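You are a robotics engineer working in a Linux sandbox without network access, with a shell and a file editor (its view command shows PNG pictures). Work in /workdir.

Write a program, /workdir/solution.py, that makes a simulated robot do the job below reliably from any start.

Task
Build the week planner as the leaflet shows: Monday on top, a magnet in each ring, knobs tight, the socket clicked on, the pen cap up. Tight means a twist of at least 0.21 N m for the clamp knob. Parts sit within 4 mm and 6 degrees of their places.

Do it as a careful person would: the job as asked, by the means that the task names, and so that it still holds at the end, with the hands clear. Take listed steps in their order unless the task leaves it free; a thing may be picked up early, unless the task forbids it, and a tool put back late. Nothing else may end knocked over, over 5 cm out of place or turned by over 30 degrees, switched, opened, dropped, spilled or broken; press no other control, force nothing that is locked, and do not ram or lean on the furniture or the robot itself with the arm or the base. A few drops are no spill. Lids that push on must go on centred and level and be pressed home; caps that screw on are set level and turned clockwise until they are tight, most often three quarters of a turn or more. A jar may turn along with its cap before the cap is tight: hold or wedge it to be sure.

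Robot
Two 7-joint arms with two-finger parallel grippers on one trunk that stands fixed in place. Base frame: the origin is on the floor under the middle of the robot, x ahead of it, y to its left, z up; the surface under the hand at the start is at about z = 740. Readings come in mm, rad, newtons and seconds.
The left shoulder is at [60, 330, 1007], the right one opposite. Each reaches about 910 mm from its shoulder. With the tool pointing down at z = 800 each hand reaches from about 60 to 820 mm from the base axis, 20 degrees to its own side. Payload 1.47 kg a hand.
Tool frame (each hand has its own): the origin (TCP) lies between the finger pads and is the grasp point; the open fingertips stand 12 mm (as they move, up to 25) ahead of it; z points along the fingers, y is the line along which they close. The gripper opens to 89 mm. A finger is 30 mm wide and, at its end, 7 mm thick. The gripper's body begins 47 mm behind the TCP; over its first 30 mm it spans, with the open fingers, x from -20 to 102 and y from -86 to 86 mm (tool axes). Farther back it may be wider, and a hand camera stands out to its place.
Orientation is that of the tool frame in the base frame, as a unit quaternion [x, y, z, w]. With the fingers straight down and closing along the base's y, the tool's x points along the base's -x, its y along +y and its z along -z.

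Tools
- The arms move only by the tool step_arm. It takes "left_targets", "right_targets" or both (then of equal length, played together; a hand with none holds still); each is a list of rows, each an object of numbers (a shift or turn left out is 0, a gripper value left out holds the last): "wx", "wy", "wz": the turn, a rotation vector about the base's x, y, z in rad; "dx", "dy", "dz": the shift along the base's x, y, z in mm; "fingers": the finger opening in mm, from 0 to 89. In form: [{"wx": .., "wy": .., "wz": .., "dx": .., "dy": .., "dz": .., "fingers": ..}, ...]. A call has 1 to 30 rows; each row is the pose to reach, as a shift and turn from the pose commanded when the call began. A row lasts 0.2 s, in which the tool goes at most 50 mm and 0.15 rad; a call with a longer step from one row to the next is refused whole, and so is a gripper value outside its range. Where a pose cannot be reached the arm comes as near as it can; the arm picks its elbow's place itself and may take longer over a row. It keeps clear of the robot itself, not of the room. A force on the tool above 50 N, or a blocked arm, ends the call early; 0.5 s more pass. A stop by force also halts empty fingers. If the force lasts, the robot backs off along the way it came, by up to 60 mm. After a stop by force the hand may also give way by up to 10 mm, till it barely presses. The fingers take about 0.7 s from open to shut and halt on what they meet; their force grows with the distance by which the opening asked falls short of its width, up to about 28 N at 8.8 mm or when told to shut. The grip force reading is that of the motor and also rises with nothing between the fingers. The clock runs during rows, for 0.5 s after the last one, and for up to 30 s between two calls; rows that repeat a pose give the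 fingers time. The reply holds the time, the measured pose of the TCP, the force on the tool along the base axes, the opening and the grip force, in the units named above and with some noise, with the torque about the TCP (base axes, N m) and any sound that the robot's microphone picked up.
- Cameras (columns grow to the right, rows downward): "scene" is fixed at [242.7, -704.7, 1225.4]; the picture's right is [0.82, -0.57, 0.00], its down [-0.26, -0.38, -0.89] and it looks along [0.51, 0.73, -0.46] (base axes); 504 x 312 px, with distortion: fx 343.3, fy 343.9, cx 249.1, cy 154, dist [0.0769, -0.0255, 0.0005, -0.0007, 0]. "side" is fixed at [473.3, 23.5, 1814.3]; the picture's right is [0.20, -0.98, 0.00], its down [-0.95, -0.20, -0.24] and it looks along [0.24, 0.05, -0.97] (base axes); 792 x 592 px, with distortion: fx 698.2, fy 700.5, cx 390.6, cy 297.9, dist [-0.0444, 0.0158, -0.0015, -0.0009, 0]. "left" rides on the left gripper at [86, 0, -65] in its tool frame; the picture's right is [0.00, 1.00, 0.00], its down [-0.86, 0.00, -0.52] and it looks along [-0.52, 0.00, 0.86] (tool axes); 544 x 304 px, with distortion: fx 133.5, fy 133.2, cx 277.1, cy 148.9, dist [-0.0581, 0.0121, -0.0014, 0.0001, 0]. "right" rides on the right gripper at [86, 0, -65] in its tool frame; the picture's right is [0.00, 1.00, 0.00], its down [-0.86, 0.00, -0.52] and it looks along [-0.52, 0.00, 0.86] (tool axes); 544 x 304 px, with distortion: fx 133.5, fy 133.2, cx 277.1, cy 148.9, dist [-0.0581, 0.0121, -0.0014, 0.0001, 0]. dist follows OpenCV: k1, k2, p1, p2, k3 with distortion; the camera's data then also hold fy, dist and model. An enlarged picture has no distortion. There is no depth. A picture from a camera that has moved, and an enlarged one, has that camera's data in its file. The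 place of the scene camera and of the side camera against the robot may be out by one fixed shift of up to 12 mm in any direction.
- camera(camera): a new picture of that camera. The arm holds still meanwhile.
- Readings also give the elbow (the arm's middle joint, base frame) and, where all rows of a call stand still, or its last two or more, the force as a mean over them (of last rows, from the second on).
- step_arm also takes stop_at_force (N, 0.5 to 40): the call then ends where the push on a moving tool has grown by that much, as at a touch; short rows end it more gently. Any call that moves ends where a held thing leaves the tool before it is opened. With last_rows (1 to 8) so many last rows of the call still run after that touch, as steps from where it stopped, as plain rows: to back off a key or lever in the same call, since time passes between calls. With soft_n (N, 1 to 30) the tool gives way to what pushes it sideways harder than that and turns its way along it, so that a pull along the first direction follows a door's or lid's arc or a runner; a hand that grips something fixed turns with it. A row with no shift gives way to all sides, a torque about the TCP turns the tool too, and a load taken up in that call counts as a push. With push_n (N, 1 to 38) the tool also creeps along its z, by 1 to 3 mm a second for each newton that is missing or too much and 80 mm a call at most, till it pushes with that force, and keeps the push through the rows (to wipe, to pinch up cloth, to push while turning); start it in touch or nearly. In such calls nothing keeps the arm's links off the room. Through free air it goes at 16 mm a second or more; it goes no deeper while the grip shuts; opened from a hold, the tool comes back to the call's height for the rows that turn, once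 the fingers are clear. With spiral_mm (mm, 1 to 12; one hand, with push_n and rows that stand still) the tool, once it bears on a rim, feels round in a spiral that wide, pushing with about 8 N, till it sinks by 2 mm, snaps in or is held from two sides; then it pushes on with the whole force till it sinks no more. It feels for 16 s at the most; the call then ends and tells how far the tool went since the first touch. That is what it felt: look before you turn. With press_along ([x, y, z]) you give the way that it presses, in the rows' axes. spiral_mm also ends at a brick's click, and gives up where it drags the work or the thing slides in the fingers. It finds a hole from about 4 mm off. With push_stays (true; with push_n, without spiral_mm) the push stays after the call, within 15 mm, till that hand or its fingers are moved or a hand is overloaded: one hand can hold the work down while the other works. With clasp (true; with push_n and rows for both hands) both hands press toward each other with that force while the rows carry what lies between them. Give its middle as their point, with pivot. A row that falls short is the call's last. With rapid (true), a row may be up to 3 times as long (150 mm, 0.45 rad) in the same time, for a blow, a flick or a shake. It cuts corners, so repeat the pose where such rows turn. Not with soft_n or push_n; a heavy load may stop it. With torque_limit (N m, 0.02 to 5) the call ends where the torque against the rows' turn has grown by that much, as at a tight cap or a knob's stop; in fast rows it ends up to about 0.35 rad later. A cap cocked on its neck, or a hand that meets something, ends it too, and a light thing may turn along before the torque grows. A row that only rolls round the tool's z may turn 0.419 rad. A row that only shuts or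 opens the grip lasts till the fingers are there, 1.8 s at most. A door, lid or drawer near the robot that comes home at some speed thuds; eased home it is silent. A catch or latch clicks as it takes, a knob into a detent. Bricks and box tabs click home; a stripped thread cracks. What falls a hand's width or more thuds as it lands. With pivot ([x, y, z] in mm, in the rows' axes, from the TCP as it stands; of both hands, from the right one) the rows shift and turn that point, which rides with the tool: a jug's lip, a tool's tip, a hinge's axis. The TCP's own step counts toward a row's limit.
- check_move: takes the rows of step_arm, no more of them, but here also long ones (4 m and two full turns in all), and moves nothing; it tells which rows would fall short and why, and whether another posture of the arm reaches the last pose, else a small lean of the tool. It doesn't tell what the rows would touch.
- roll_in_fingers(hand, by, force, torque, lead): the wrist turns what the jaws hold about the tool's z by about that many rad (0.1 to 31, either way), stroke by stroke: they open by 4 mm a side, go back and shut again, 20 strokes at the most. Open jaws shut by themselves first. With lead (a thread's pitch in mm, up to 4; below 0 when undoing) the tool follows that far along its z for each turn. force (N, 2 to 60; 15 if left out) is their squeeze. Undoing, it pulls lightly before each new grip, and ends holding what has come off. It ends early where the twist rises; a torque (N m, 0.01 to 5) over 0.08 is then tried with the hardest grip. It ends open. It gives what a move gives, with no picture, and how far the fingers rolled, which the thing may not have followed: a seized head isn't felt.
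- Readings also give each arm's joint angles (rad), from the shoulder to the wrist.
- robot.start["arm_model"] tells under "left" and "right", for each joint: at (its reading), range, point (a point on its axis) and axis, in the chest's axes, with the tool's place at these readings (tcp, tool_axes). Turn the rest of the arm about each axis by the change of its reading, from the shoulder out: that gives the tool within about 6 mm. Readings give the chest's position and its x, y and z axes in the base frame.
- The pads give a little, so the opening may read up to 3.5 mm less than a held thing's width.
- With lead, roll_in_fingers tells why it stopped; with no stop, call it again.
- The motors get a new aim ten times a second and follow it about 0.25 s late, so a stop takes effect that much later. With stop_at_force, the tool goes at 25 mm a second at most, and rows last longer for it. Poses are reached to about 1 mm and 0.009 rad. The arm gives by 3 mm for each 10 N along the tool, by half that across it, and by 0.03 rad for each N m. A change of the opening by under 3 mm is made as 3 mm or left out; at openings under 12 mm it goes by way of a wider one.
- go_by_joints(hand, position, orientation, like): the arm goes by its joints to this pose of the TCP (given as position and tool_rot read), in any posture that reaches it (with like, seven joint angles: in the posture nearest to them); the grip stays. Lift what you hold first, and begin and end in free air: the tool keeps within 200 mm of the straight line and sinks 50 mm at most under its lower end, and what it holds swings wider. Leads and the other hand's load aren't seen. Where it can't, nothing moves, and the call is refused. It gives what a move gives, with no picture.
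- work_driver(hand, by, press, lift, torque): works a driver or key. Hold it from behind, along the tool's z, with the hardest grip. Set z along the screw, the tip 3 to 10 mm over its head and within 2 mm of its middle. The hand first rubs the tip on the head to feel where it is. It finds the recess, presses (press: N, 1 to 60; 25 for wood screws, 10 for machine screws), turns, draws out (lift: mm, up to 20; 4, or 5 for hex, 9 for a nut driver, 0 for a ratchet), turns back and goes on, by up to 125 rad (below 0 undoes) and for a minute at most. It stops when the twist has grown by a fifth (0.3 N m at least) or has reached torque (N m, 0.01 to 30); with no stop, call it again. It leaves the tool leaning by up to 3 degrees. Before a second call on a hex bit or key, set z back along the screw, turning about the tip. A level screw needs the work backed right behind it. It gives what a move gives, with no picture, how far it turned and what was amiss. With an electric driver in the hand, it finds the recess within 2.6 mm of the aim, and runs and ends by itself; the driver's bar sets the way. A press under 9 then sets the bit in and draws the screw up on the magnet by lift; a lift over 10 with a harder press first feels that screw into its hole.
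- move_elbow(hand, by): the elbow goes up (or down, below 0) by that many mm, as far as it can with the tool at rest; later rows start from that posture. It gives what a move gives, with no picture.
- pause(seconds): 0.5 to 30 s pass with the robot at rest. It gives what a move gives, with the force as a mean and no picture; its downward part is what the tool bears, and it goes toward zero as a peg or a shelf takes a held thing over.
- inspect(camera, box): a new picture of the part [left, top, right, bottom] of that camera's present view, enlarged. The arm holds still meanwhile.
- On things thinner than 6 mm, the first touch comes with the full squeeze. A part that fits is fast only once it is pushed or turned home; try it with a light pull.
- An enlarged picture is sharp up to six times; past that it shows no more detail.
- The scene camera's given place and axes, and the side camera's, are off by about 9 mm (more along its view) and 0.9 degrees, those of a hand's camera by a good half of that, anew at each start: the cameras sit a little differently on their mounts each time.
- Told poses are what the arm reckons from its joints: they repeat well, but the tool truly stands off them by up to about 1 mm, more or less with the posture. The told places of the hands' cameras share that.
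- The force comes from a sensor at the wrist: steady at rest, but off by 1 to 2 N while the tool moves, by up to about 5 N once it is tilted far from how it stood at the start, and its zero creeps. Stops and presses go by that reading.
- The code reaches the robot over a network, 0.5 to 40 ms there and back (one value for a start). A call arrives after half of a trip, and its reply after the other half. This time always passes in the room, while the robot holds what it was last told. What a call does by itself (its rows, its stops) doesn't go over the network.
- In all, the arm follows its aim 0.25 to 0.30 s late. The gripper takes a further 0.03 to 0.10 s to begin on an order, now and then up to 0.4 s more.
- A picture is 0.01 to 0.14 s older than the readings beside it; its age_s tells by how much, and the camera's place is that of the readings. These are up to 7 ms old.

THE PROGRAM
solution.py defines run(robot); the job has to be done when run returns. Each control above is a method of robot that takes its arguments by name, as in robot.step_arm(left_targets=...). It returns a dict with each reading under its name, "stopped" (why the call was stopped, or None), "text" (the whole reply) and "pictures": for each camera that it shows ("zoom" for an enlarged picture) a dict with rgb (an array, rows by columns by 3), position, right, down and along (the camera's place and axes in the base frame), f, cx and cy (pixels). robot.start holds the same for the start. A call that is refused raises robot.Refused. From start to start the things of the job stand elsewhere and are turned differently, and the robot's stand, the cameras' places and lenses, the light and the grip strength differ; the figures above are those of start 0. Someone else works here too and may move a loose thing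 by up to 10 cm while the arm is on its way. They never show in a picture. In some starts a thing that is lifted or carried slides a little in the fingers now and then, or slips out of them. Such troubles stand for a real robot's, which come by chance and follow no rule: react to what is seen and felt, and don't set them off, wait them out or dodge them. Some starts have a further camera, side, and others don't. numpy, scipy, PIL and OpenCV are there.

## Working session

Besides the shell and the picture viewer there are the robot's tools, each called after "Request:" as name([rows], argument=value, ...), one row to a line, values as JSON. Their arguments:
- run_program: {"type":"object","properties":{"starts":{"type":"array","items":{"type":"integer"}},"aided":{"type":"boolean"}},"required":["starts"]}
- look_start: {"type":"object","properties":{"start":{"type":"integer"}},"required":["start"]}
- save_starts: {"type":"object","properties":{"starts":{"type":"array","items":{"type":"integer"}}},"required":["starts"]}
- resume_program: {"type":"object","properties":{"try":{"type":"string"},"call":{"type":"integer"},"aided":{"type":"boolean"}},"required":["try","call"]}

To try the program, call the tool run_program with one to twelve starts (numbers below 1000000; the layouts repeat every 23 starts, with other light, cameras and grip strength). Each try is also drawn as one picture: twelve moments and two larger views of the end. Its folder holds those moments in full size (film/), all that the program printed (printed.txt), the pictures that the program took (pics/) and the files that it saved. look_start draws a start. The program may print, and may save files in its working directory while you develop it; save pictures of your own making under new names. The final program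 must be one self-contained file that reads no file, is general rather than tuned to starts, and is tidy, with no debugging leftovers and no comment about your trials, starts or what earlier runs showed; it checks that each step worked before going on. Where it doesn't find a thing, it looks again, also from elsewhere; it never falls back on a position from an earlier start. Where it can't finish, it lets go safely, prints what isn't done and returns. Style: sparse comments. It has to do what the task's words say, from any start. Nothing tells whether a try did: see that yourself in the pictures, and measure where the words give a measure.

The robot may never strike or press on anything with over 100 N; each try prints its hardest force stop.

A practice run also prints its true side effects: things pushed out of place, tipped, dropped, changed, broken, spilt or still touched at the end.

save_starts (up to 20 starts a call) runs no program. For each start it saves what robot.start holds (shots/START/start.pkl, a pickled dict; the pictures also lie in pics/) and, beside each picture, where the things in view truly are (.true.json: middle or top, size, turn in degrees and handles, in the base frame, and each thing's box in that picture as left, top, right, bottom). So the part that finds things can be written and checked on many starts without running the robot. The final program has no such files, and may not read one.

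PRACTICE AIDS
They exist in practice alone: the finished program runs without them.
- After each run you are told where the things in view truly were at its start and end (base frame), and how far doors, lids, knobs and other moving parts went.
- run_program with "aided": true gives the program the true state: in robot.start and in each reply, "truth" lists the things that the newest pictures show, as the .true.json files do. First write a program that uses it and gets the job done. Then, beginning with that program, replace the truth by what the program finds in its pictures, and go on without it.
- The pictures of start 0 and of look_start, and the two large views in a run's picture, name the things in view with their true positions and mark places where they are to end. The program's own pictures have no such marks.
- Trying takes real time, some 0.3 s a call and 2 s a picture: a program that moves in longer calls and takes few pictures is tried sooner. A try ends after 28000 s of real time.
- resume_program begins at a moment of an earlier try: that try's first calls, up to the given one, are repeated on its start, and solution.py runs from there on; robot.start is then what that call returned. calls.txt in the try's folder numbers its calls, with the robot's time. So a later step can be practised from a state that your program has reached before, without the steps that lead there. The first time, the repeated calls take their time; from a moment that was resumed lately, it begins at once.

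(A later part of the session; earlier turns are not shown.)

```bash
cd /workdir && cat src/d_kit.py src/f_survey.py
```

```text
# ---------------------------------------------------------------- the kit

DAYS = {'Friday': 'orange', 'Thursday': 'pink', 'Wednesday': 'blue', 'Tuesday': 'green', 'Monday': 'yellow'}
RIDGE_Y, RIDGE_TOP, PLATE_TOP, HOLE_X, STUD_X = 20.0, 40.0, 16.0, 115.0, 119.5
POST_FOOT, POST_BODY, POST_LENGTH, STRIP_HEIGHT = 6.0, 187.0, 221.0, 30.0
RAIL_TOP, POCKET_FLOOR, SOCKET_TOP, PEN_FLOOR, RACK_FLOOR = 213.0, 8.0, 64.0, 27.0, 4.0
POCKET, SOCKET_STUD = (-59.6, -30.7), (112.0, -35.0)


class Hold:
    """A way to pinch a part: the tool's pose in the part's frame, and the width between the pads.

    A loose part may also be met with the tool leaning, as the closing fingers then turn it into line.
    """

    def __init__(self, tool, width, cost, leans=()):
        self.tool, self.width, self.cost, self.leans = tool, width, cost, leans

    def fits(self, opening):
        return opening > max(self.width - 4.5, 2)


class Kind:
    """What a sort of part looks like, how it can lie on the table and how it can be held."""

    def __init__(self, shape, colour, ups, round_=False, rolls=2, symmetry=1, shiny=False, cradle=0.0):
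        self.shape, self.colour, self.round, self.shiny = shape.done(), colour, round_, shiny
        self.holds, self.marks, self.ups, self.cradle = [], [], [unit(np.array(up, float)) for up in ups], cradle
        self.long = long = Z if round_ else np.eye(3)[np.argmax(shape.high - shape.low)]
        self.slender = (shape.high - shape.low) @ long > 5 * np.median(shape.high - shape.low)
        across = X if long[2] else Z
        self.lookalikes = [turned(np.eye(4), about(across, flip) @ about(long, roll), shape.middle)
                           for roll in np.arange(0, 360, 360 / rolls) for flip in (0, 180)]
        self.spins = [frame(R=about(Z, angle)) for angle in np.arange(0, 360, 360 / (24 if round_ else symmetry))]
        cloud = np.random.default_rng(0).uniform(shape.low, shape.high, (400, 3))
        self.inner = cloud[np.any([(cloud @ n.T < d - 1).all(1) for n, d in shape.solids], 0)][:80]

    def pinch(self, axis, width, points, toward, spread, depths, cost=0.0, leans=()):
        """Adds holds that close along the axis, the fingers pointing within spread degrees of toward."""
        opened = gripper_boxes(min(width + 7, 89))
        for angle, sign, (k, depth) in itertools.product(range(-spread, min(spread + 1, 180), 15), (1, -1),
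                                                         enumerate(depths)):
            z = about(axis, angle) @ toward
            R = np.c_[np.cross(sign * axis, z), sign * axis, z]
            for point in np.array(points, float):
                tool = frame(point + z * (depth - fingertip(width)), R)
                if opened.at(tool).clearance(self.shape.boxes) > 0.4:
                    askew = abs((angle + 45) % 90 - 45) / 90
                    lever = np.linalg.norm(point - self.shape.middle) / 70
                    leaning = [turned(tool, about(self.long, s * lean), point) for lean in leans for s in (1, -1)]
                    self.holds.append(Hold(tool, width, cost + 0.5 * k + askew + lever ** 2, leaning))
        return self

    def mark(self, x, y, z, normal, look, expected=1.0):
        """Adds a patch that shows a colour, or print, and so tells lookalike poses apart."""
        points = np.random.default_rng(0).uniform(*np.transpose([x, y, z]), (60, 3))
        self.marks.append((points[points[:, 0].argsort()], normal, look, expected))
        return self

    def resting(self, up, x=0.0, y=0.0, yaw=0.0):
        """The pose on the table with this side up and, at yaw 0, the longest side along x."""
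        along = np.eye(3)[np.argmax((self.shape.high - self.shape.low) * (np.abs(up) < 0.5))]
        side = unit(np.cross(up, Z if self.round and abs(up[2]) < 0.5 else along))
        R = about(Z, yaw) @ np.array([np.cross(side, up), side, up])
        middle = R @ self.shape.middle
        return frame((x - middle[0], y - middle[1], TABLE - np.min(self.shape.corners @ up)), R)

    def mismatch(self, T, views):
        """How badly the marks in sight agree with this pose, and how many of them are in sight."""
        errors = []
        for (points, normal, look, expected), view in itertools.product(self.marks, views):
            points = placed(T, points)
            sight = unit(view.eye - points[0])
            if self.round:
                points = points + self.shape.high[0] * unit(sight - T[:3, 2] * (sight @ T[:3, 2]))
            seen = view.sees(points)
            if seen.mean() > 0.7 and (normal is None or sight @ T[:3, :3] @ normal > 0.45):
                if look == 'print':
                    light = view.values(view.image, points[seen]).sum(1)
                    value = np.clip((np.abs(np.diff(light)).mean() / (light.mean() + 20) - 0.04) / 0.08, 0, 1)
                else:
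                    value = view.values(view.tone(look), points[seen]).mean()
                errors.append(abs(value - expected))
        return np.mean(errors) if errors else 0.3, len(errors)

    def slid(self, T, view):
        """The pose, shifted along a long part's length, at which its colour ends where the part does."""
        low, high = np.sort(self.shape.hulls[0] @ self.long)[[0, -1]]
        section = self.inner - np.outer(self.inner @ self.long, self.long)
        depth = np.outer(np.linspace(0, 14, len(section)), self.long)
        within = np.vstack([section + low * self.long + depth, section + high * self.long - depth])
        beyond = np.vstack([section + low * self.long - depth, section + high * self.long + depth])

        def contrast(shift):
            pose = T @ frame(shift * self.long)
            bare = beyond[~hidden(beyond, placed(inverse(pose), view.eye), self.shape.solids[:1], 0)]
            tones = [(view.values(view.tone(self.colour), p) - 0.5) @ view.sees(p) if len(p) else 0
                     for p in (placed(pose, within), placed(pose, bare))]
            return tones[0] - tones[1] - 0.15 * abs(shift) - 12 * (shift != 0)

        return T @ frame(max(range(-60, 61, 2), key=contrast) * self.long)

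    def fill(self, T, views):
        """The share of the part's outline that has its colour."""
        points = placed(T, self.inner)
        tones = np.concatenate([view.values(view.tone(self.colour), points)[view.sees(points)] for view in views])
        return tones.mean() if len(tones) > 5 else 0.0


def base_kind():
    shape = Shape(3).box((-135, 135), (-60, 1), (1.9, 15)).box((-135, 135), (39, 60), (1.9, 15))
    shape.box((-135, 135), (1, 39), (1.9, 39.2)).cone((7, 7), (15, 23.4), SOCKET_STUD, (False, True))
    for x in (-HOLE_X, HOLE_X):
        shape.loop(rectangle((x - 11.2, x + 11.2), (RIDGE_Y - 11.2, RIDGE_Y + 11.2), 38.2), Z)
    shape.loop(rectangle((POCKET[0] - 36.6, POCKET[0] + 36.6), (POCKET[1] - 17.6, POCKET[1] + 17.6), 15), Z)
    kind = Kind(shape, 'dark', [Z], rolls=1)
    kind.lookalikes = [np.eye(4), frame(R=about(Z, 180))]
    shape.corners[shape.corners[:, 2] < 2, 2] = 0
    (left, front), (right, back) = np.add(POCKET, [(-36.6, -17.6), (36.6, 17.6)])
    plate = [[(-135, 135), y, (1.9, 16)] for y in ((-60, front), (back, 60))]
    plate += [[x, (front, back), (1.9, z)] for x, z in (((-135, left), 16), ((left, right), POCKET_FLOOR), ((right, 135), 16))]
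    shape.boxes = Boxes.join([Boxes.spanning(plate), shape.boxes.only([2, 3])])
    return kind.pinch(Y, 38, [(x, RIDGE_Y, 28) for x in (-30, 0, 30)], -Z, 45, (7, 3, -1))


def post_kind():
    shape = Shape().box((-10.9, 10.9), (-10.9, 10.9), (0, POST_BODY))
    shape.cone((3.7, 3.7), (POST_BODY, POST_LENGTH - 0.4), (HOLE_X - STUD_X, 0), (False, True))
    for y in (-3.7, 3.7):
        shape.line((10.9, y, 0), (10.9, y, POST_BODY), X, X)
        for z, normal in ((0, -Z), (POST_BODY, Z)):
            shape.line((10.9, y, z), (2.5, y, z), normal, normal)
    kind = Kind(shape, 'light', [Y], rolls=4, shiny=True)
    kind.mark((-5.5, -3.5), (-1, 1), (194, 215), None, 'grey')
    kind.mark((3, 7), (-1, 1), (196, 215), None, 'grey', 0).mark((-7, 7), (-7, 7), (5, 25), None, 'grey')
    for axis in (X, Y):
        kind.pinch(axis, 22, [(0, 0, z) for z in (85, 110, 135)], np.cross(axis, Z), 180, (7, 2))
        kind.pinch(axis, 22, [(0, 0, 170)], -Z, 30, (6,))
    return kind


def strip_kind(colour):
    kind = Kind(Shape(3).box((-111.6, 111.6), (-3, 3), (0.3, 29.6)), colour, [Z, Y])
    for x, normal in itertools.product((-1, 1), (-Y, Y)):
        kind.mark(sorted((97 * x, 78 * x)), 3 * normal[[1, 1]], (9, 21), normal, 'print', x < 0 and normal[1] < 0)
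    kind.pinch(Y, 6, [(x, 0, 24) for x in range(-90, 91, 15)], -Z, 30, (8, 3), 0, (15, 30))
    for face in (Y, -Y):
        kind.pinch(Z, 30, [(x, 0, 15) for x in (-100, -85, -60, -35, 35, 60, 85, 100)], face, 0, (1.4,), 1.0)
    return kind


def rail_kind():
    shape = Shape(3).box((-135, 135), (-10.9, 10.9), (0.3, 19.6))
    for x, (z, normal) in itertools.product((-STUD_X, STUD_X), ((0.3, -Z), (19.6, Z))):
        shape.loop(circle(6.1, z, (x, 0), 16), normal)
    kind = Kind(shape, 'navy', [Z], rolls=4, symmetry=2)
    for side in (-1, 1):
        kind.mark((-70, 70), (11 * side,) * 2, (6, 14), side * Y, 'print')
        kind.mark((-70, 70), (-4, 4), (10 + 10 * side,) * 2, side * Z, 'print', 0)
    points = [(x, 0, 10) for x in (-60, -30, 0, 30, 60)]
    return kind.pinch(Y, 22, points, -Z, 45, (6, 1, -4)).pinch(Z, 20, points, Y, 180, (7,), 1.5)


def knob_kind():
    shape = Shape(1.5).cone((14.2, 15), (0, 0.8), rims=(True, False)).cone((15, 15), (0.8, 13.2), rims=(False, False))
    shape.cone((15, 14.2), (13.2, 14), rims=(False, True)).loop(circle(5.1, 14), Z).loop(circle(5.1, 0), -Z)
    return Kind(shape, 'dark', [Z, X], True, 1).pinch(Y, 30, [(0, 0, 7)], -Z, 180, (4, -2, -6))


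def magnet_kind():
    shape = Shape(1.5).cone((11, 11), (0, 3.4))
    for radii, heights in (((11, 6.9), (3.4, 6)), ((6.9, 6.9), (6, 16.7)), ((6.9, 8), (16.7, 18.6))):
        shape.cone(radii, heights, rims=(False, False))
    shape.cone((8, 8), (18.6, 22.6), rims=(False, True))
    kind = Kind(shape, 'red', [Z, (1, 0, 0.16)], True, 1).pinch(Y, 16, [(0, 0, 20)], -Z, 105, (11, 7, 4))
    return kind.pinch(Y, 22, [(0, 0, 2)], Z, 60, (6,), 2.0)


def eraser_kind():
    shape = Shape().box((-35, 35), (-16.7, 16.7), (0.3, 4)).box((-35, 35), (-16.7, 16.7), (4, 25.5))
    kind = Kind(shape, 'light', [Z, Y], symmetry=2).mark((-25, 25), (-10, 10), (26, 26), Z, 'light')
    kind.mark((-25, 25), (-10, 10), (0, 0), -Z, 'light', 0)
    for side in (-1, 1):
        kind.mark((-25, 25), (17 * side,) * 2, (0.5, 3), side * Y, 'light', 0)
    kind.pinch(X, 70, [(0, 0, 17)], -Z, 180, (8, 3, -3))
    return kind.pinch(Y, 33, [(0, 0, 15)], -Z, 180, (9, 3, -3)).pinch(Z, 26, [(0, 0, 13)], Y, 180, (9, 3))


def socket_kind():
    shape = Shape(1.5).cone((12.9, 12.9), (0.2, 47.8)).loop(circle(8.7, 47.8), Z).loop(circle(7, 0.2), -Z)
    return Kind(shape, 'teal', [Z, X], True, 1).pinch(Y, 26, [(0, 0, 34)], -Z, 180, (10, 5))


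def pen_kind():
    shape = Shape().cone((7.75, 7.75), (0.5, 133.3)).cone((7.75, 7.75), (94, 100))
    kind = Kind(shape, 'purple', [X], True, 1, cradle=1.5).mark((-2, 2), (-2, 2), (96, 98), None, 'purple', 0)
    return kind.pinch(Y, 16, [(0, 0, z) for z in (67, 82)], -Z, 180, (4, 1))


# ---------------------------------------------------------------- finding things

class Map:
    """Views laid out as seen from straight above."""
    CELL = 2.0
    XS, YS = np.arange(420, 1160, CELL), np.arange(-720, 720, CELL)

    def __init__(self, views):
        self.views, self.masks = views, []
        for view in views:
            pixels = np.stack(np.meshgrid(*(np.arange(2, size, 4) for size in view.size)), -1)
            clear = view.sees(view.on_level(pixels.reshape(-1, 2), TABLE + 45)).reshape(pixels.shape[:2])
            self.masks.append(cv2.resize(clear.astype(np.float32), tuple(view.size.tolist())))

    def tone(self, colour, z=TABLE):
        points = np.stack(np.broadcast_arrays(self.XS[:, None], self.YS, z), -1)
        total, weights = 0, 1e-9
        for view, mask in zip(self.views, self.masks):
            pixels, sight = view.project(points), view.eye - points
            weight = sample(mask, pixels) * view.inside(pixels) * view.f ** 2 * (sight[..., 2] / np.sum(sight ** 2, 2)) ** 4
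            weight = weight * 1e6
            total, weights = total + weight * sample(view.tone(colour), pixels), weights + weight
        return (total / weights).astype(np.float32)

    def where(self, cells):
        """From columns and rows to x and y."""
        return np.asarray(cells, float)[..., ::-1] * self.CELL + [self.XS[0], self.YS[0]]

    def largest(self, mask):
        """The places of the cells in the mask's largest patch."""
        count, labels, stats, _ = cv2.connectedComponentsWithStats(mask.astype(np.uint8))
        cells = np.argwhere(labels == 1 + stats[1:, cv2.CC_STAT_AREA].argmax()) if count > 1 else np.zeros((0, 2))
        return self.where(cells[:, ::-1])

    def table_edge(self):
        band = self.tone('table')[:, np.abs(self.YS) < 450] > 0.5
        return float(np.median(self.XS[band.argmax(0)][band.any(0)]))

    def leaflet(self):
        """The boxes that the leaflet stands in, leaning back from its front edge."""
        cells = self.largest((self.tone('light') > 0.5) & (self.XS[:, None] > 790) & (np.abs(self.YS) < 560))
        if len(cells) < 1000:
            return Boxes.join([])
        front = cells[np.unique(cells[:, 1], return_index=True)[1]]
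        lines = [np.polyfit(*pair.T[::-1], 1) for pair in map(np.array, itertools.combinations(front[::9], 2))]
        edge = max((front[np.abs(np.polyval(line, front[:, 1]) - front[:, 0]) < 3] for line in lines
                    if abs(line[0]) < 0.6), key=len)
        (_, a), (_, b), line = edge[0], edge[-1], np.polyfit(edge[:, 1], edge[:, 0], 1)
        T = frame((np.polyval(line, (a + b) / 2), (a + b) / 2, TABLE), about(Z, -np.degrees(np.arctan(line[0]))))
        half = (b - a) / T[0, 0] / 2 + 8
        return Boxes.spanning([[(0.3 * z - 6, 300), (-half, half), (z, z + 80)] for z in range(0, 320, 80)]).at(T)

    def rack(self, edge):
        """The boxes round the low wooden rack that the strips stand in: its floor, and a comb to the left and right."""
        wood = ((self.tone('wood', TABLE + 4) > 0.5) & (self.XS[:, None] > edge + 10)).astype(np.uint8)
        wood = cv2.morphologyEx(wood, cv2.MORPH_OPEN, np.ones((3, 3)))
        cells = self.largest(cv2.morphologyEx(wood, cv2.MORPH_CLOSE, np.ones((15, 15))))
        if len(cells) < 500:
            return Boxes.join([])
        (x, y), (length, width), yaw = cv2.minAreaRect(cells.astype(np.float32))
        if abs(np.sin(np.radians(yaw))) > 0.7:
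            length, width, yaw = width, length, yaw - 90
        a, b = length / 2 + 3, width / 2 + 3
        limits = [[(-a, a), span, (0, top)] for span, top in (((-b, b), RACK_FLOOR), ((-b, 20 - b), 17), ((b - 20, b), 17))]
        return Boxes.spanning(limits).at(frame((x, y, TABLE), about(Z, yaw)))

    def guesses(self, kind, up, allowed, count):
        """Poses, with their merits, at which a part with this side up would cover a patch of its colour."""
        corners = placed(kind.resting(up), kind.shape.corners)
        length, width = np.ptp(corners[:, :2], axis=0) / 2
        top = corners[:, 2].max() if width < 40 else TABLE + PLATE_TOP
        tone = self.tone(kind.colour, top) * allowed
        column, row, columns, rows = cv2.boundingRect(cv2.medianBlur((tone > 0.4).astype(np.uint8), 3))
        if not rows:
            return []
        tone, disc = tone[row:row + rows, column:column + columns], kind.round and abs(up[2]) > 0.5
        steps = np.arange(-(np.hypot(length, width) + 8) // self.CELL, 0) * self.CELL
        x, y = np.meshgrid(*[np.r_[steps, 0, -steps[::-1]]] * 2, indexing='ij')
        best, yaws = np.zeros_like(tone), np.zeros_like(tone)
        for yaw in [0] if disc else np.arange(-90, 90, np.clip(25 * width / length, 2.5, 10) if width < 40 else 4):
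            u, v, _ = np.tensordot(about(Z, -yaw), [x, y, 0 * x], 1)
            outside = np.hypot(x, y) - width if disc else np.maximum(np.abs(u) - length, np.abs(v) - width)
            inner, rim = outside < 0, (outside > 1.5) & (outside < 7)
            kernel = (inner / inner.sum() - 0.7 * rim / rim.sum()).astype(np.float32)
            match = cv2.filter2D(tone, -1, kernel, borderType=cv2.BORDER_CONSTANT)
            yaws[match > best], best = yaw, np.maximum(best, match)
        found = []
        while len(found) < count and best.max() > 0.22:
            i, j = np.unravel_index(best.argmax(), best.shape)
            found.append((best[i, j], kind.resting(up, *self.where((j + column, i + row)), yaws[i, j])))
            cv2.ellipse(best, (int(j), int(i)), (int(width / 2 + 4), int(length / 2)), -float(yaws[i, j]), 0, 360, 0, -1)
        return found


class Sighting:
    """A part's pose as fitted to the views, and how well they bear it out."""

    def __init__(self, kind, guess, views, sigma, axes=np.eye(3), pivot=None):
        self.kind, self.views, self.frame = kind, views, (axes, pivot)
        self.mirrors = kind.shiny and placed(guess, kind.shape.middle)[2] > TABLE + 30
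        self.fit = Fit([(kind.shape, view) for view in views], guess, sigma, not self.mirrors and kind.colour, axes, pivot)
        self.pose, self.quality, self.mismatch, self.marks = self.fit.pose, self.fit.score, 0.3, 0
        if not self.mirrors:
            self.quality *= min(1.0, 0.25 + 1.25 * kind.fill(self.pose, views))
            self.mismatch, self.marks = kind.mismatch(self.pose, views)

    def or_slid(self, sigma):
        """Tries a long part shifted along its length to where its colour ends."""
        pose = self.kind.slid(self.pose, self.views[0]) if self.kind.slender and not self.mirrors else self.pose
        other = Sighting(self.kind, pose, self.views, sigma, *self.frame) if gap(pose, self.pose)[0] > 3 else self
        return other if other.quality > self.quality + 0.1 else self

    def best_lookalike(self, sigma, bias=0.04):
        """Tries the part turned over and round; the present pose stays unless another is clearly better."""
        others = [Sighting(self.kind, self.pose @ flip, self.views, sigma) for flip in self.kind.lookalikes[1:]]
        return max([self] + others, key=lambda s: s.quality - 0.6 * s.mismatch + bias * (s is self))
```

```bash
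cd /workdir && cat probes/p19.py dry_hooks.py cfg.py d2.sh last.sh build.sh; cat dry.py
```

```text
import json
_creep, CREEPS = Arm.creep, []
def creep(self, way, force, steps, rest):
    a = self.pose; r = _creep(self, way, force, steps, rest); CREEPS.append('%s%.1f' % ('T' if r else 'f', (self.pose - a)[:3, 3] @ way)); return r
Arm.creep = creep
_press_on = Job.press_on
def press_on(arm, seated, out, rest):
    _press_on(arm, seated, out, rest); say('  press_on', *CREEPS, (arm.pose - seated)[:3, 3].round(1), (arm.wrench[0] - rest).round(1)); CREEPS.clear()
Job.press_on = staticmethod(press_on)
_stick = Job.stick_magnet
def stick(self, level):
    _stick(self, level); ring = self.strips[level].pose @ self.rings[level]
    if TRUTH:
        m, s = (min((t for t in TRUTH['things'] if w in t['name']), key=lambda t: np.linalg.norm(t['centre'] - ring[:3, 3]), default=None) for w in ('magnet', 'strip'))
        if m and s: say('  MAGNET', ((m['centre'] - ring[:3, 3]) - (s['centre'] - self.strips[level].centre)).round(1), 'tilt', m['tilt'], 'yaw', round(m['yaw'] % 180))
Job.stick_magnet = stick
_click = Job.click_socket
def click(self):
    rec, heard = [], self.room.heard
    def h(s): rec.append(max((a.wrench[0][2], a.pose[2, 3]) for a in self.room.arms)); return heard(s)
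    self.room.heard = h
    try: return _click(self)
    finally: del self.room.heard; say('  socket', ' '.join('%.0f:%.1f' % (f, z - TABLE) for f, z in rec[::3] + rec[-1:]))
Job.click_socket = click
def crash(): say('CRASH', ' | '.join(l.strip() for l in traceback.format_exc().split('\n') if '~~' not in l and '^^' not in l)[-500:])
def main(robot):
    global Job
    cfg = json.load(open('/workdir/cfg.json'))
    job = make_job(robot, cfg.get('resume')); N = int(os.getcwd().split('start')[-1]); S = list(job.steps()); attempt = job.attempt
    def logged(step, *a):
        i = next(i for i, s in enumerate(S) if s[1:] == (step, *a))
        say('STEP', i, S[i][0], 't', round(job.room.readings['t']), 'real', round(time.time() - T0)); attempt(step, *a); checkpoint(job, '')
    job.attempt = logged
    def go(*ix):
        for i in ix: job.attempt(*S[i][1:])
    def whole(first=0):
        global Job
        real, Job, job.steps = Job, lambda robot: job, lambda: S[first:]
        try: src_run(robot)
        finally: Job = real
        say('END t', round(job.room.readings['t']), 'real', round(time.time() - T0))
    for line in cfg['steps']:
        try: exec(line, dict(globals(), job=job, N=N, go=go, whole=whole))
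        except Exception: crash()
def find_rings(self):
    arm, faces = self.room.left, [placed(strip.pose, strip.kind.inner[:20]) for strip in self.strips]
    self.make_way(arm.other, self.base.centre)
    self.watch(arm, np.vstack(faces), self.base.pose[:3, 1], self.strips)
    for l,(s,x) in enumerate(zip(self.strips,(34,-36,70,0,34))): self.rings[l]=frame((x,-3,15),about(X,90))
Job.find_rings=find_rings
class Sighting0:
    def __init__(s, kind, pose, *a, **k): s.pose, s.quality = pose, 1
import lib; lib.Sighting=Sighting0
def live(job, v):
    if isinstance(v, tuple) and len(v) == 2 and isinstance(v[0], str) and v[0][0] == '@':
        return job.room.parts[v[1]] if v[0] == '@part' else getattr(job.room, v[1]) if v[0] == '@arm' else Hold(**v[1]) if v[0] == '@hold' else Boxes(**v[1])
    if isinstance(v, dict): return {k: live(job, x) for k, x in v.items()}
    if isinstance(v, list): return [live(job, x) for x in v]
    return v
def load(run, call):
    _, st, readings, states = pickle.load(open(glob.glob(f'/workdir/runs/{run}*/ck_{call}.pkl')[0], 'rb'))
    robot = Dry(0); robot.start = st; job = Job(robot); robot.room = job.room; robot.notes = []; robot.takes = 0; robot.step = ''
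    job.room.readings.update(readings)
    for o, d in zip([job, job.room, *job.room.arms, *job.room.parts], states): vars(o).update(live(job, d))
    return job
def fixt(job):
    for k in ('rack', 'leaflet'):
        b = job.room.fixtures[k]; print(k, b.centres[0].round(), b.halves[0].round(), round(heading(b.axes[0][:, 0])))

_drag=Handler.drag
def drag(s,part):
    a=part.centre; t=time.time(); r=_drag(s,part); print('  drag',r,a.round(),part.centre.round(),'%.1fs'%(time.time()-t)); return r
Handler.drag=drag

Job.press_on=staticmethod(lambda arm,seated,out,rest: arm.line(shifted(seated,5*Z)))
Room.heard=lambda s,w: True
import sys, json
a=sys.argv[1:]; res=None
if a[0][0]=='@': r,c=a[0][1:].split(':'); res=[r,int(c)]; a=a[1:]
json.dump(dict(resume=res,steps=a),open('/workdir/cfg.json','w'))
#!/bin/bash
# d2.sh layouts... : dry runs on two cores
export OMP_NUM_THREADS=1 OPENBLAS_NUM_THREADS=1; cd /workdir
printf '%s\n' "$@" | xargs -P 2 -I{} sh -c 'python3 dry.py {} 2>&1 | tail -5' | cut -c1-600
#!/bin/bash
# last.sh [width] [from-regex] [run index from end] : dev log of the newest run
d=$(ls -d /workdir/runs/* | tail -${3:-1} | head -1); echo $d; grep -v 'identify\|\] handover\|\] relay' $d/dev.txt | awk "/${2:-.}/{f=1} f" | sed 's/  */ /g; s/\[ /[/g; s/ \]/]/g; s/-0\.\([] ]\)/0\1/g; s/\([0-9]\)\.\([] ]\)/\1\2/g' | cut -c1-${1:-200}
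#!/bin/bash
# usage: build.sh [extra dev files...]
cd /workdir
cat src/*.py "$@" > solution.py
(cd /workdir/tmp && python3 -c "import runpy; runpy.run_path('/workdir/solution.py')['run']") && wc -l solution.py
"""dry.py LAYOUT.. : kinematic rehearsal without vision"""
from t20 import *
import traceback
LAY=pickle.load(open('/workdir/layouts.pkl','rb')); VERB='v' in sys.argv
def say(*a):
    if VERB: print('   ',*a)
import lib; lib.say=lambda *a: None
class Dry(FakeRobot):
    class Refused(Exception): pass
    def __init__(s,n): super().__init__(n); s.floor=dict(left=0,right=0); s.t=0; s.calls=0
    def reply(s,hand,q,T,w=None):
        s.t+=1.5; s.calls+=1
        r={'t':s.t,'stopped':None,'text':'rose to the torque, heard: click',hand+'_joint angles':q,hand+'_position':T[:3,3],hand+'_tool_rot':Rotation.from_matrix(T[:3,:3]).as_quat()}
        if w is not None:
            if w>s.floor[hand]: s.floor[hand]=0
            r[hand+'_grip_width']=max(w,s.floor[hand])
        return r
    def go_by_joints(s,hand,position,orientation,like): return s.reply(hand,np.array(like),frame(position,Rotation.from_quat(orientation).as_matrix()))
    def roll_in_fingers(s,hand,**k): a=getattr(s.room,hand); return s.reply(hand,a.joints,a.pose,44)
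    def step_arm(s,left_targets=None,right_targets=None,**k):
        a=s.room.left if left_targets else s.room.right; rows=left_targets or right_targets
        P=[frame(a.aim[:3,3]+[r['dx'],r['dy'],r['dz']],turn([r['wx'],r['wy'],r['wz']])@a.aim[:3,:3]) for r in rows]
        tr,good=a.chain.follow([a.joints],P)
        if not good[0]: s.notes.append('short:'+s.step)
        return s.reply(a.hand,tr[0,-1],P[-1],rows[-1].get('fingers'))
def pose_words(T): return f'{T[:3,3].round().astype(int)} z{T[:3,2].round(2)} x{T[:3,0].round(1)}'
def leg_words(l): return f'{l.take.arm.hand} c{l.cost:.1f} h{l.take.hold.tool[:3,3].round()} o{l.take.opening} {pose_words(l.take.pose @ l.take.grasp)} -> {pose_words(l.leave.pose @ l.leave.grasp)}'
_take=Handler.take
def take(s,part,leg):
    say('TAKE',part.name,leg_words(leg)); r=s.room.robot; r.takes+=1; g=leg.take.arm.grip
    def grip(o): r.floor[leg.take.arm.hand]=leg.take.hold.width; g(o)
    leg.take.arm.grip=grip
    try: _take(s,part,leg)
    finally: del leg.take.arm.grip
Handler.take=take
nop=lambda *a,**k: None
Handler.look_at=Handler.look_in_hand=Handler.confirm=Handler.survey=nop; Handler.line_up=lambda *a: True
def lower(part,goal,*a,**k): part.carrier.line(goal@inverse(part.offset)); return 0
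Handler.lower=staticmethod(lower)
class V0:
    def __init__(s,arm): s.pose=arm.pose@arm.mount
Handler.view_on_site=lambda s,arm,*a: V0(arm)
exec(open('/workdir/dry_hooks.py').read())
def setup(n):
    robot=Dry(n); job=Job(robot); robot.room=room=job.room; robot.notes=[]; robot.takes=0; robot.step=''; L=LAY[n%23]; job.edge=487
    room.fixtures['rack']=Boxes.spanning([(602,758),(270,440),(TABLE,TABLE+17)]); room.fixtures['leaflet']=Boxes(**L['leaflet'])
    by=lambda w:[t for t in L['truth'] if w in t['name']]
    def put(p,t,up,yaw):
        T=p.kind.resting(np.array(up,float),*t['centre'][:2],yaw); p.put(shifted(T,(t['foot_top_z'][0]-TABLE)*Z))
    t=by('base')[0]; job.base.put(frame((*t['centre'][:2],TABLE),about(Z,t['yaw'])))
    for p,t in zip(job.posts,by('post')):
        put(p,t,Y,t['yaw']+90)
        if p.pose[1,0]>0: put(p,t,-Y,t['yaw']+90)
        if p.pose[0,2]<0: p.put(p.pose@p.kind.lookalikes[1])
    put(job.rail,by('rail')[0],Z,by('rail')[0]['yaw'])
    for p,t in zip(job.strips,by('strip')):
        up=Z if t['tilt']<45 else Y if (n%23,p.kind.colour) in ((7,'green'),(12,'pink')) else -Y
        put(p,t,up,t['yaw'])
        if p.pose[1,0]>0: put(p,t,up,t['yaw']+180)
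    for p,t in zip(job.magnets,by('magnet')): put(p,t,Z,0)
    t=(by('eraser') or [dict(centre=[860,-340,753],yaw=0,foot_top_z=[740])])[0]; put(job.eraser,t,Z,t['yaw'])
    put(job.pen,dict(centre=[825,320,751],foot_top_z=[743]),X,90)
    if job.pen.pose[1,2]>0: job.pen.put(job.pen.pose@job.pen.kind.lookalikes[1])
    for p,T in zip(job.knobs,L['knobs']+[job.knobs[0].kind.resting(Z,530,-420),job.knobs[0].kind.resting(Z,620,-430)]): p.put(T)
    job.socket.put((L['socket']+[job.socket.kind.resting(Z,740,-350)])[0])
    job.park(room.left); room.right.travel(frame((600,30,TABLE+280),tool_axes(0,30)))
    return job
def rehearse(n,upto=99):
    job=setup(n); r=job.room.robot; out=[]; t0=time.time()
    for i,(name,step,*a) in enumerate(list(job.steps())[:upto]):
        if i==0: continue
        r.step=str(i); r.takes=0; say('STEP',i,name); t1=time.process_time()
        try: step(*a)
        except Trouble as e:
            out.append(f'{i}:FAIL({e})')
            try: job.recover()
            except Trouble as e: out.append(f'RECOVER({e})'); break
            continue
        if r.takes>1 or time.process_time()-t1>25: out.append(f'{i}:{r.takes}'+(f'/{time.process_time()-t1:.0f}s' if time.process_time()-t1>25 else ''))
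    if upto==99: print(n,job.base.pose[:2,3].round(),*out,*set(r.notes),r.calls,f'{time.time()-t0:.0f}s',flush=True)
    return job
if __name__=='__main__':
    for n in sys.argv[1:]:
        if n.isdigit(): rehearse(int(n))
```

```bash
cd /workdir && cat src/e_motion.py
```

```text
def effort(q, other):
    return 0.7 * np.linalg.norm((q - other) * JOINT_WEIGHTS, axis=-1)


class Part:
    """A thing with a shape, lying loose or riding on a hand or on another part."""

    def __init__(self, name, kind):
        self.name, self.kind, self.shape = name, kind, kind.shape
        self.carrier = self.offset = self.hold = self.looks = None

    @property
    def pose(self):
        if self.carrier is None:
            return self.offset
        return None if self.carrier.pose is None else self.carrier.pose @ self.offset

    @property
    def centre(self):
        return placed(self.pose, self.shape.middle)

    @property
    def boxes(self):
        return self.shape.boxes.at(self.pose)

    def put(self, T, carrier=None):
        self.carrier, self.offset = carrier, T if carrier is None else inverse(carrier.pose) @ T

    def regrip(self, T):
        """Notes that the part sits otherwise in the fingers."""
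        self.put(T, self.carrier)
        self.hold = Hold(inverse(self.offset), self.hold.width, 0)

    def check_held(self):
        if not self.hold.fits(self.carrier.width):
            self.put(None)
            raise Trouble(f'the {self.name} has slipped out')

    def is_at(self, T, slack):
        return self.pose is not None and any(max(gap(self.pose, T @ spin)) < slack for spin in self.kind.spins)

    def rides(self, carrier):
        return self.carrier is carrier or isinstance(self.carrier, Part) and self.carrier.rides(carrier)


class Room:
    """The robot's latest readings and everything known to stand around it."""

    def __init__(self, robot):
        self.robot, self.readings = robot, dict(robot.start)
        self.parts, self.snaps = [], 0
        self.fixtures = {'table': Boxes.spanning([(470, 1500), (-900, 900), (TABLE - 60, TABLE)]),
                         'trunk': Boxes.spanning([(-120, 130), (-210, 210), (300, 1150)]),
                         'leaflet': Boxes.spanning([(820, 1200), (-400, 400), (TABLE, TABLE + 320)]),
                         'rack': Boxes.spanning([(490, 950), (-600, 600), (TABLE, TABLE + 50)])}
        self.arms = self.left, self.right = Arm(self, 'left'), Arm(self, 'right')

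    def call(self, control, **arguments):
        try:
            reply = getattr(self.robot, control)(**arguments)
        except self.robot.Refused as refusal:
            raise Trouble(f'{control} was refused: {refusal}')
        self.readings.update(reply)
        self.snaps += any(line.startswith('heard') and 'snap' in line for line in reply['text'].splitlines())
        return reply

    def boxes(self, skip=()):
        return Boxes.join(part.boxes for part in self.parts if part.pose is not None and part not in skip)


class Arm:
    def __init__(self, room, hand):
        start = room.robot.start
        self.room, self.hand, self.side = room, hand, 1 if hand == 'left' else -1
        self.chain = Chain(start['arm_model'][hand], frame(start['chest position'], np.transpose(start['chest axes'])))
        self.lens = lens = start['pictures'][hand]
        axes = Rotation.from_matrix(np.c_[lens['right'], lens['down'], lens['along']]).as_matrix()
        self.mount = inverse(self.pose) @ frame(lens['position'], axes)
        self.white, self.aim = np.ones(3), self.pose

    def reading(self, name):
        return np.array(self.room.readings[f'{self.hand}_{name}'], float)

    @property
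    def pose(self):
        return frame(self.reading('position'), Rotation.from_quat(self.reading('tool_rot')).as_matrix())

    @property
    def joints(self):
        return self.reading('joint angles')

    @property
    def width(self):
        return float(np.clip(self.reading('grip_width'), 0, 89))

    @property
    def wrench(self):
        return np.array([self.reading('wrist_force'), self.reading('ft_torque')])

    @property
    def other(self):
        return self.room.right if self is self.room.left else self.room.left

    @property
    def load(self):
        return [part for part in self.room.parts if part.rides(self)]

    def hand_boxes(self, opening=None):
        """The gripper and what it holds, in the tool frame."""
        held = [part.shape.boxes.at(inverse(self.pose) @ part.pose) for part in self.load]
        return Boxes.join([gripper_boxes(self.width if opening is None else opening)] + held)

    def body(self):
        centres, radii = self.chain.spheres(self.chain.forward(self.joints)[3])
        links = Boxes(centres[0], np.tile(np.eye(3), (len(radii), 1, 1)), np.outer(radii, [0.9] * 3))
        return Boxes.join([links, gripper_boxes(self.width).at(self.pose)])

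    def obstacles(self, skip=()):
        return Boxes.join([*self.room.fixtures.values(), self.room.boxes(self.load + list(skip)), self.other.body()])

    def link_room(self, q, obstacles):
        centres, radii = self.chain.spheres(self.chain.forward(q)[3])
        return (obstacles.distances(centres.reshape(-1, 3)).min(0).reshape(len(centres), -1) - radii)[:, 1:].min(1)

    def postures(self, poses, obstacles, count=40):
        """Postures at the first pose from which the tool can run on through the others, and their costs."""
        q = self.chain.postures(poses[0])
        if not len(q):
            return q, np.zeros(0)
        order = np.argsort(self.chain.discomfort(q))[:1 + len(q) * 3 // 4]
        way = [T for A, B in zip(poses, poses[1:]) for T in between(A, B, 35)]
        trail, good = self.chain.follow(q[order[::1 + len(order) // count]], poses[:1] + way)
        flat, shape = trail.reshape(-1, 7), trail.shape[:2]
        good &= self.link_room(flat, obstacles).reshape(shape).min(1) > 8
        good &= self.chain.agility(flat).reshape(shape).min(1) > (0.045 if way else 0)
        return trail[good, 0], self.chain.discomfort(flat).reshape(shape).max(1)[good]

    def route(self, goal, edge):
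        """Postures to pass, by straight lines in joint space, that keep the arm clear on its way to the goal."""
        obstacles, hand, start = self.obstacles(), self.hand_boxes(), self.joints
        ends = self.chain.forward([start, goal])[0]
        slack = [min(hand.at(T).clearance(obstacles), MARGIN) - 4 for T in ends]
        ceiling = max(ends[:, 2, 3].max() + 80, TABLE + 380)
        edge = min(ends[:, 0, 3].min() - 30, edge)

        def free(a, b):
            q = np.linspace(a, b, 2 + int(np.sum(np.abs(b - a) * JOINT_WEIGHTS) / 0.035))
            poses = self.chain.forward(q)[0]
            at = poses[:, :3, 3]
            if at[:, 2].max() > ceiling or at[:, 0].min() < edge or self.link_room(q, obstacles).min() < 5:
                return False
            need = np.min([s + 0.2 * np.linalg.norm(at - T[:3, 3], axis=1) for s, T in zip(slack, ends)], 0)
            return all(hand.at(poses[i]).clearance(obstacles) >= min(need[i], MARGIN)
                       for i in np.argsort(np.arange(len(q)) % 7))

        if free(start, goal):
            return [goal]
        random = np.random.default_rng(int(self.room.readings['t'] * 10))
        trees = [[[start]], [[goal]]]
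        for attempt in range(400):
            mine, theirs = trees[attempt % 2], trees[1 - attempt % 2]
            aim = start + (goal - start) * random.uniform(size=7) + random.normal(size=7) * (0.15 + attempt / 600)
            if attempt < 60:
                end, across = ends[attempt % 2], (ends[1 - attempt % 2] - ends[attempt % 2])[:3, 3]
                offset = random.normal(size=3) * 30 + Z * (40 + 12 * (attempt % 20))
                offset += attempt // 20 * random.uniform(0, 0.6) * across
                aim = self.chain.follow(mine[0], between(end, shifted(end, offset), 60))[0][0, -1]
            aim = np.clip(aim, *self.chain.limits.T)
            branch = min(mine, key=lambda path: np.linalg.norm((path[-1] - aim) * JOINT_WEIGHTS))
            if not free(branch[-1], aim):
                continue
            mine.append(branch + [aim])
            for other in sorted(theirs, key=lambda path: np.linalg.norm((path[-1] - aim) * JOINT_WEIGHTS))[:3]:
                if free(aim, other[-1]):
                    path = (mine[-1] + other[::-1])[::-1 if attempt % 2 else 1]
                    stops = [0]
                    while stops[-1] < len(path) - 1:
                        stops.append(next(j for j in range(len(path) - 1, stops[-1], -1)
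                                          if j == stops[-1] + 1 or free(path[stops[-1]], path[j])))
                    return [path[i] for i in stops[1:]]
        return None

    def travel(self, T, *arguments, **options):
        if not self.reach(T, *arguments, **options):
            raise Trouble(f'the {self.hand} arm has no way to {T[:3, 3].round()}')

    def reach(self, T, then=(), like=None, opening=None, avoid=()):
        """Goes to T through free air, in a posture fit for the straight moves that follow; tells whether it could.

        What the hand holds stays over the table if there is any such way.
        """
        goals, costs = self.postures([T, *then], Boxes.join([self.obstacles(), *avoid]))
        goals = goals[np.argsort(costs + effort(goals, self.joints if like is None else like))]
        for edge, goal in itertools.product((500, 380) if self.load else (300,), goals[::1 + len(goals) // 4]):
            stops = self.route(goal, edge)
            if stops and self.hop(stops, T):
                self.rows([T], opening)
                return True
        return False

    def hop(self, stops, T):
        """Runs through the postures in short hops; tells whether the robot took them all."""
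        hops = [q for a, b in zip([self.joints] + stops, stops)
                for q in np.linspace(a, b, 2 + int(np.max(np.abs(b - a) * JOINT_WEIGHTS) / 0.8))[1:]]
        for q, pose in zip(hops, [*self.chain.forward(hops)[0][:-1], T]):
            try:
                reply = self.room.call('go_by_joints', hand=self.hand, position=pose[:3, 3].tolist(), like=q.tolist(),
                                       orientation=Rotation.from_matrix(pose[:3, :3]).as_quat().tolist())
            except Trouble:
                return False
            self.aim = self.pose if reply['stopped'] else pose
            if reply['stopped']:
                raise Trouble(f'the {self.hand} arm was stopped on its way')
        return True

    def rows(self, poses, opening=None, **options):
        rows = []
        for T in poses:
            values = np.r_[T[:3, 3] - self.aim[:3, 3], turn_vector(T[:3, :3] @ self.aim[:3, :3].T)].round(5)
            rows.append(dict(zip(('dx', 'dy', 'dz', 'wx', 'wy', 'wz'), values.tolist())))
            if opening is not None:
                rows[-1]['fingers'] = float(opening)
        stopped = self.room.call('step_arm', **{f'{self.hand}_targets': rows}, **options)['stopped']
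        self.aim = self.pose if stopped else poses[-1]
        return stopped

    def line(self, T, step=25.0, **options):
        """Moves straight to T; tells why it stopped short, if it did."""
        while True:
            poses = between(self.aim, T, step)
            stopped = self.rows(poses[:30], **options)
            if stopped or len(poses) <= 30:
                return stopped

    def shift(self, offset, step=25.0, **options):
        return self.line(shifted(self.aim, offset), step, **options)

    def slide(self, T, normal, step):
        """Moves toward T without leaving the plane across this normal."""
        offset = (T - self.aim)[:3, 3]
        return self.shift(offset - (offset @ normal) * normal, step, stop_at_force=10)

    def weigh(self):
        """The force and torque on the wrist at rest."""
        self.rows([self.aim])
        return self.wrench

    def creep(self, way, force, steps, rest):
        """Takes small steps along the way till they meet this force; tells whether they did."""
        for _ in range(steps):
            self.shift(0.8 * way)
            if (rest - self.wrench[0]) @ way > force:
                return True
        return False

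    def grip(self, opening):
        self.rows([self.aim] * 2, opening)

    def picture(self, points=None, least=91):
        """An enlarged picture of the region round the points; without points, of the whole view."""
        camera, lens = self.pose @ self.mount, self.lens
        size = np.array(lens['rgb'].shape[1::-1], float)
        low, high = np.zeros(2), size
        if points is not None:
            local = placed(inverse(camera), points)
            flat = local[:, :2] / np.maximum(local[:, 2:], 10)
            r2 = np.minimum(np.sum(flat ** 2, 1, keepdims=True), 5)
            pixels = flat * (1 + lens['dist'][0] * r2 + lens['dist'][1] * r2 ** 2) * lens['f'] + [lens['cx'], lens['cy']]
            low, high = np.clip(pixels.min(0), 0, size), np.clip(pixels.max(0), 0, size)
            span = size * np.clip(np.max((high - low + 8) / size), least / size[0], 1)
            low = np.clip((low + high - span) / 2, 0, size - span)
            high = low + span
        picture = self.room.call('inspect', camera=self.hand, box=np.r_[low, high].tolist())['pictures']['zoom']
        return View(picture, camera, self.white).block(Boxes.join([gripper_boxes(self.width).at(self.pose), self.other.body()]))

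    def calibrate(self):
        """Finds how the camera really sits from pictures of the hand's own fingers over bare table."""
        shots = []
        for opening in (22, 55, 89):
            self.grip(opening)
            corners = [(x, y, 10) for x in (-35, 22) for y in (-64, 64)]
            shots.append((finger_outline(self.width), self.picture(placed(self.pose, corners))))
        for sigma in ((4, 4, 7, 0.6, 0.6, 0.6), (1, 1, 1.5, 0.4, 0.4, 0.4)):
            for _, view in shots:
                view.pose, view.blockers = self.mount, Boxes.join([])
            fit = Fit(shots, np.eye(4), sigma, axes=self.mount[:3, :3], pivot=self.mount[:3, 3])
            self.mount = inverse(fit.pose) @ self.mount
        return fit.score

    def sees_from(self, T, points, screens):
        """The share of the points that the camera would see with the tool at T."""
        camera = T @ self.mount
        local = placed(inverse(camera), points)
        within = np.all(np.abs(local[:, :2]) < local[:, 2:] * [1.5, 1.0], 1)
        return np.mean(within & ~Boxes.join([screens, gripper_boxes(89).at(T).only(np.arange(13))]).hide(points, camera[:3, 3], 0))
```

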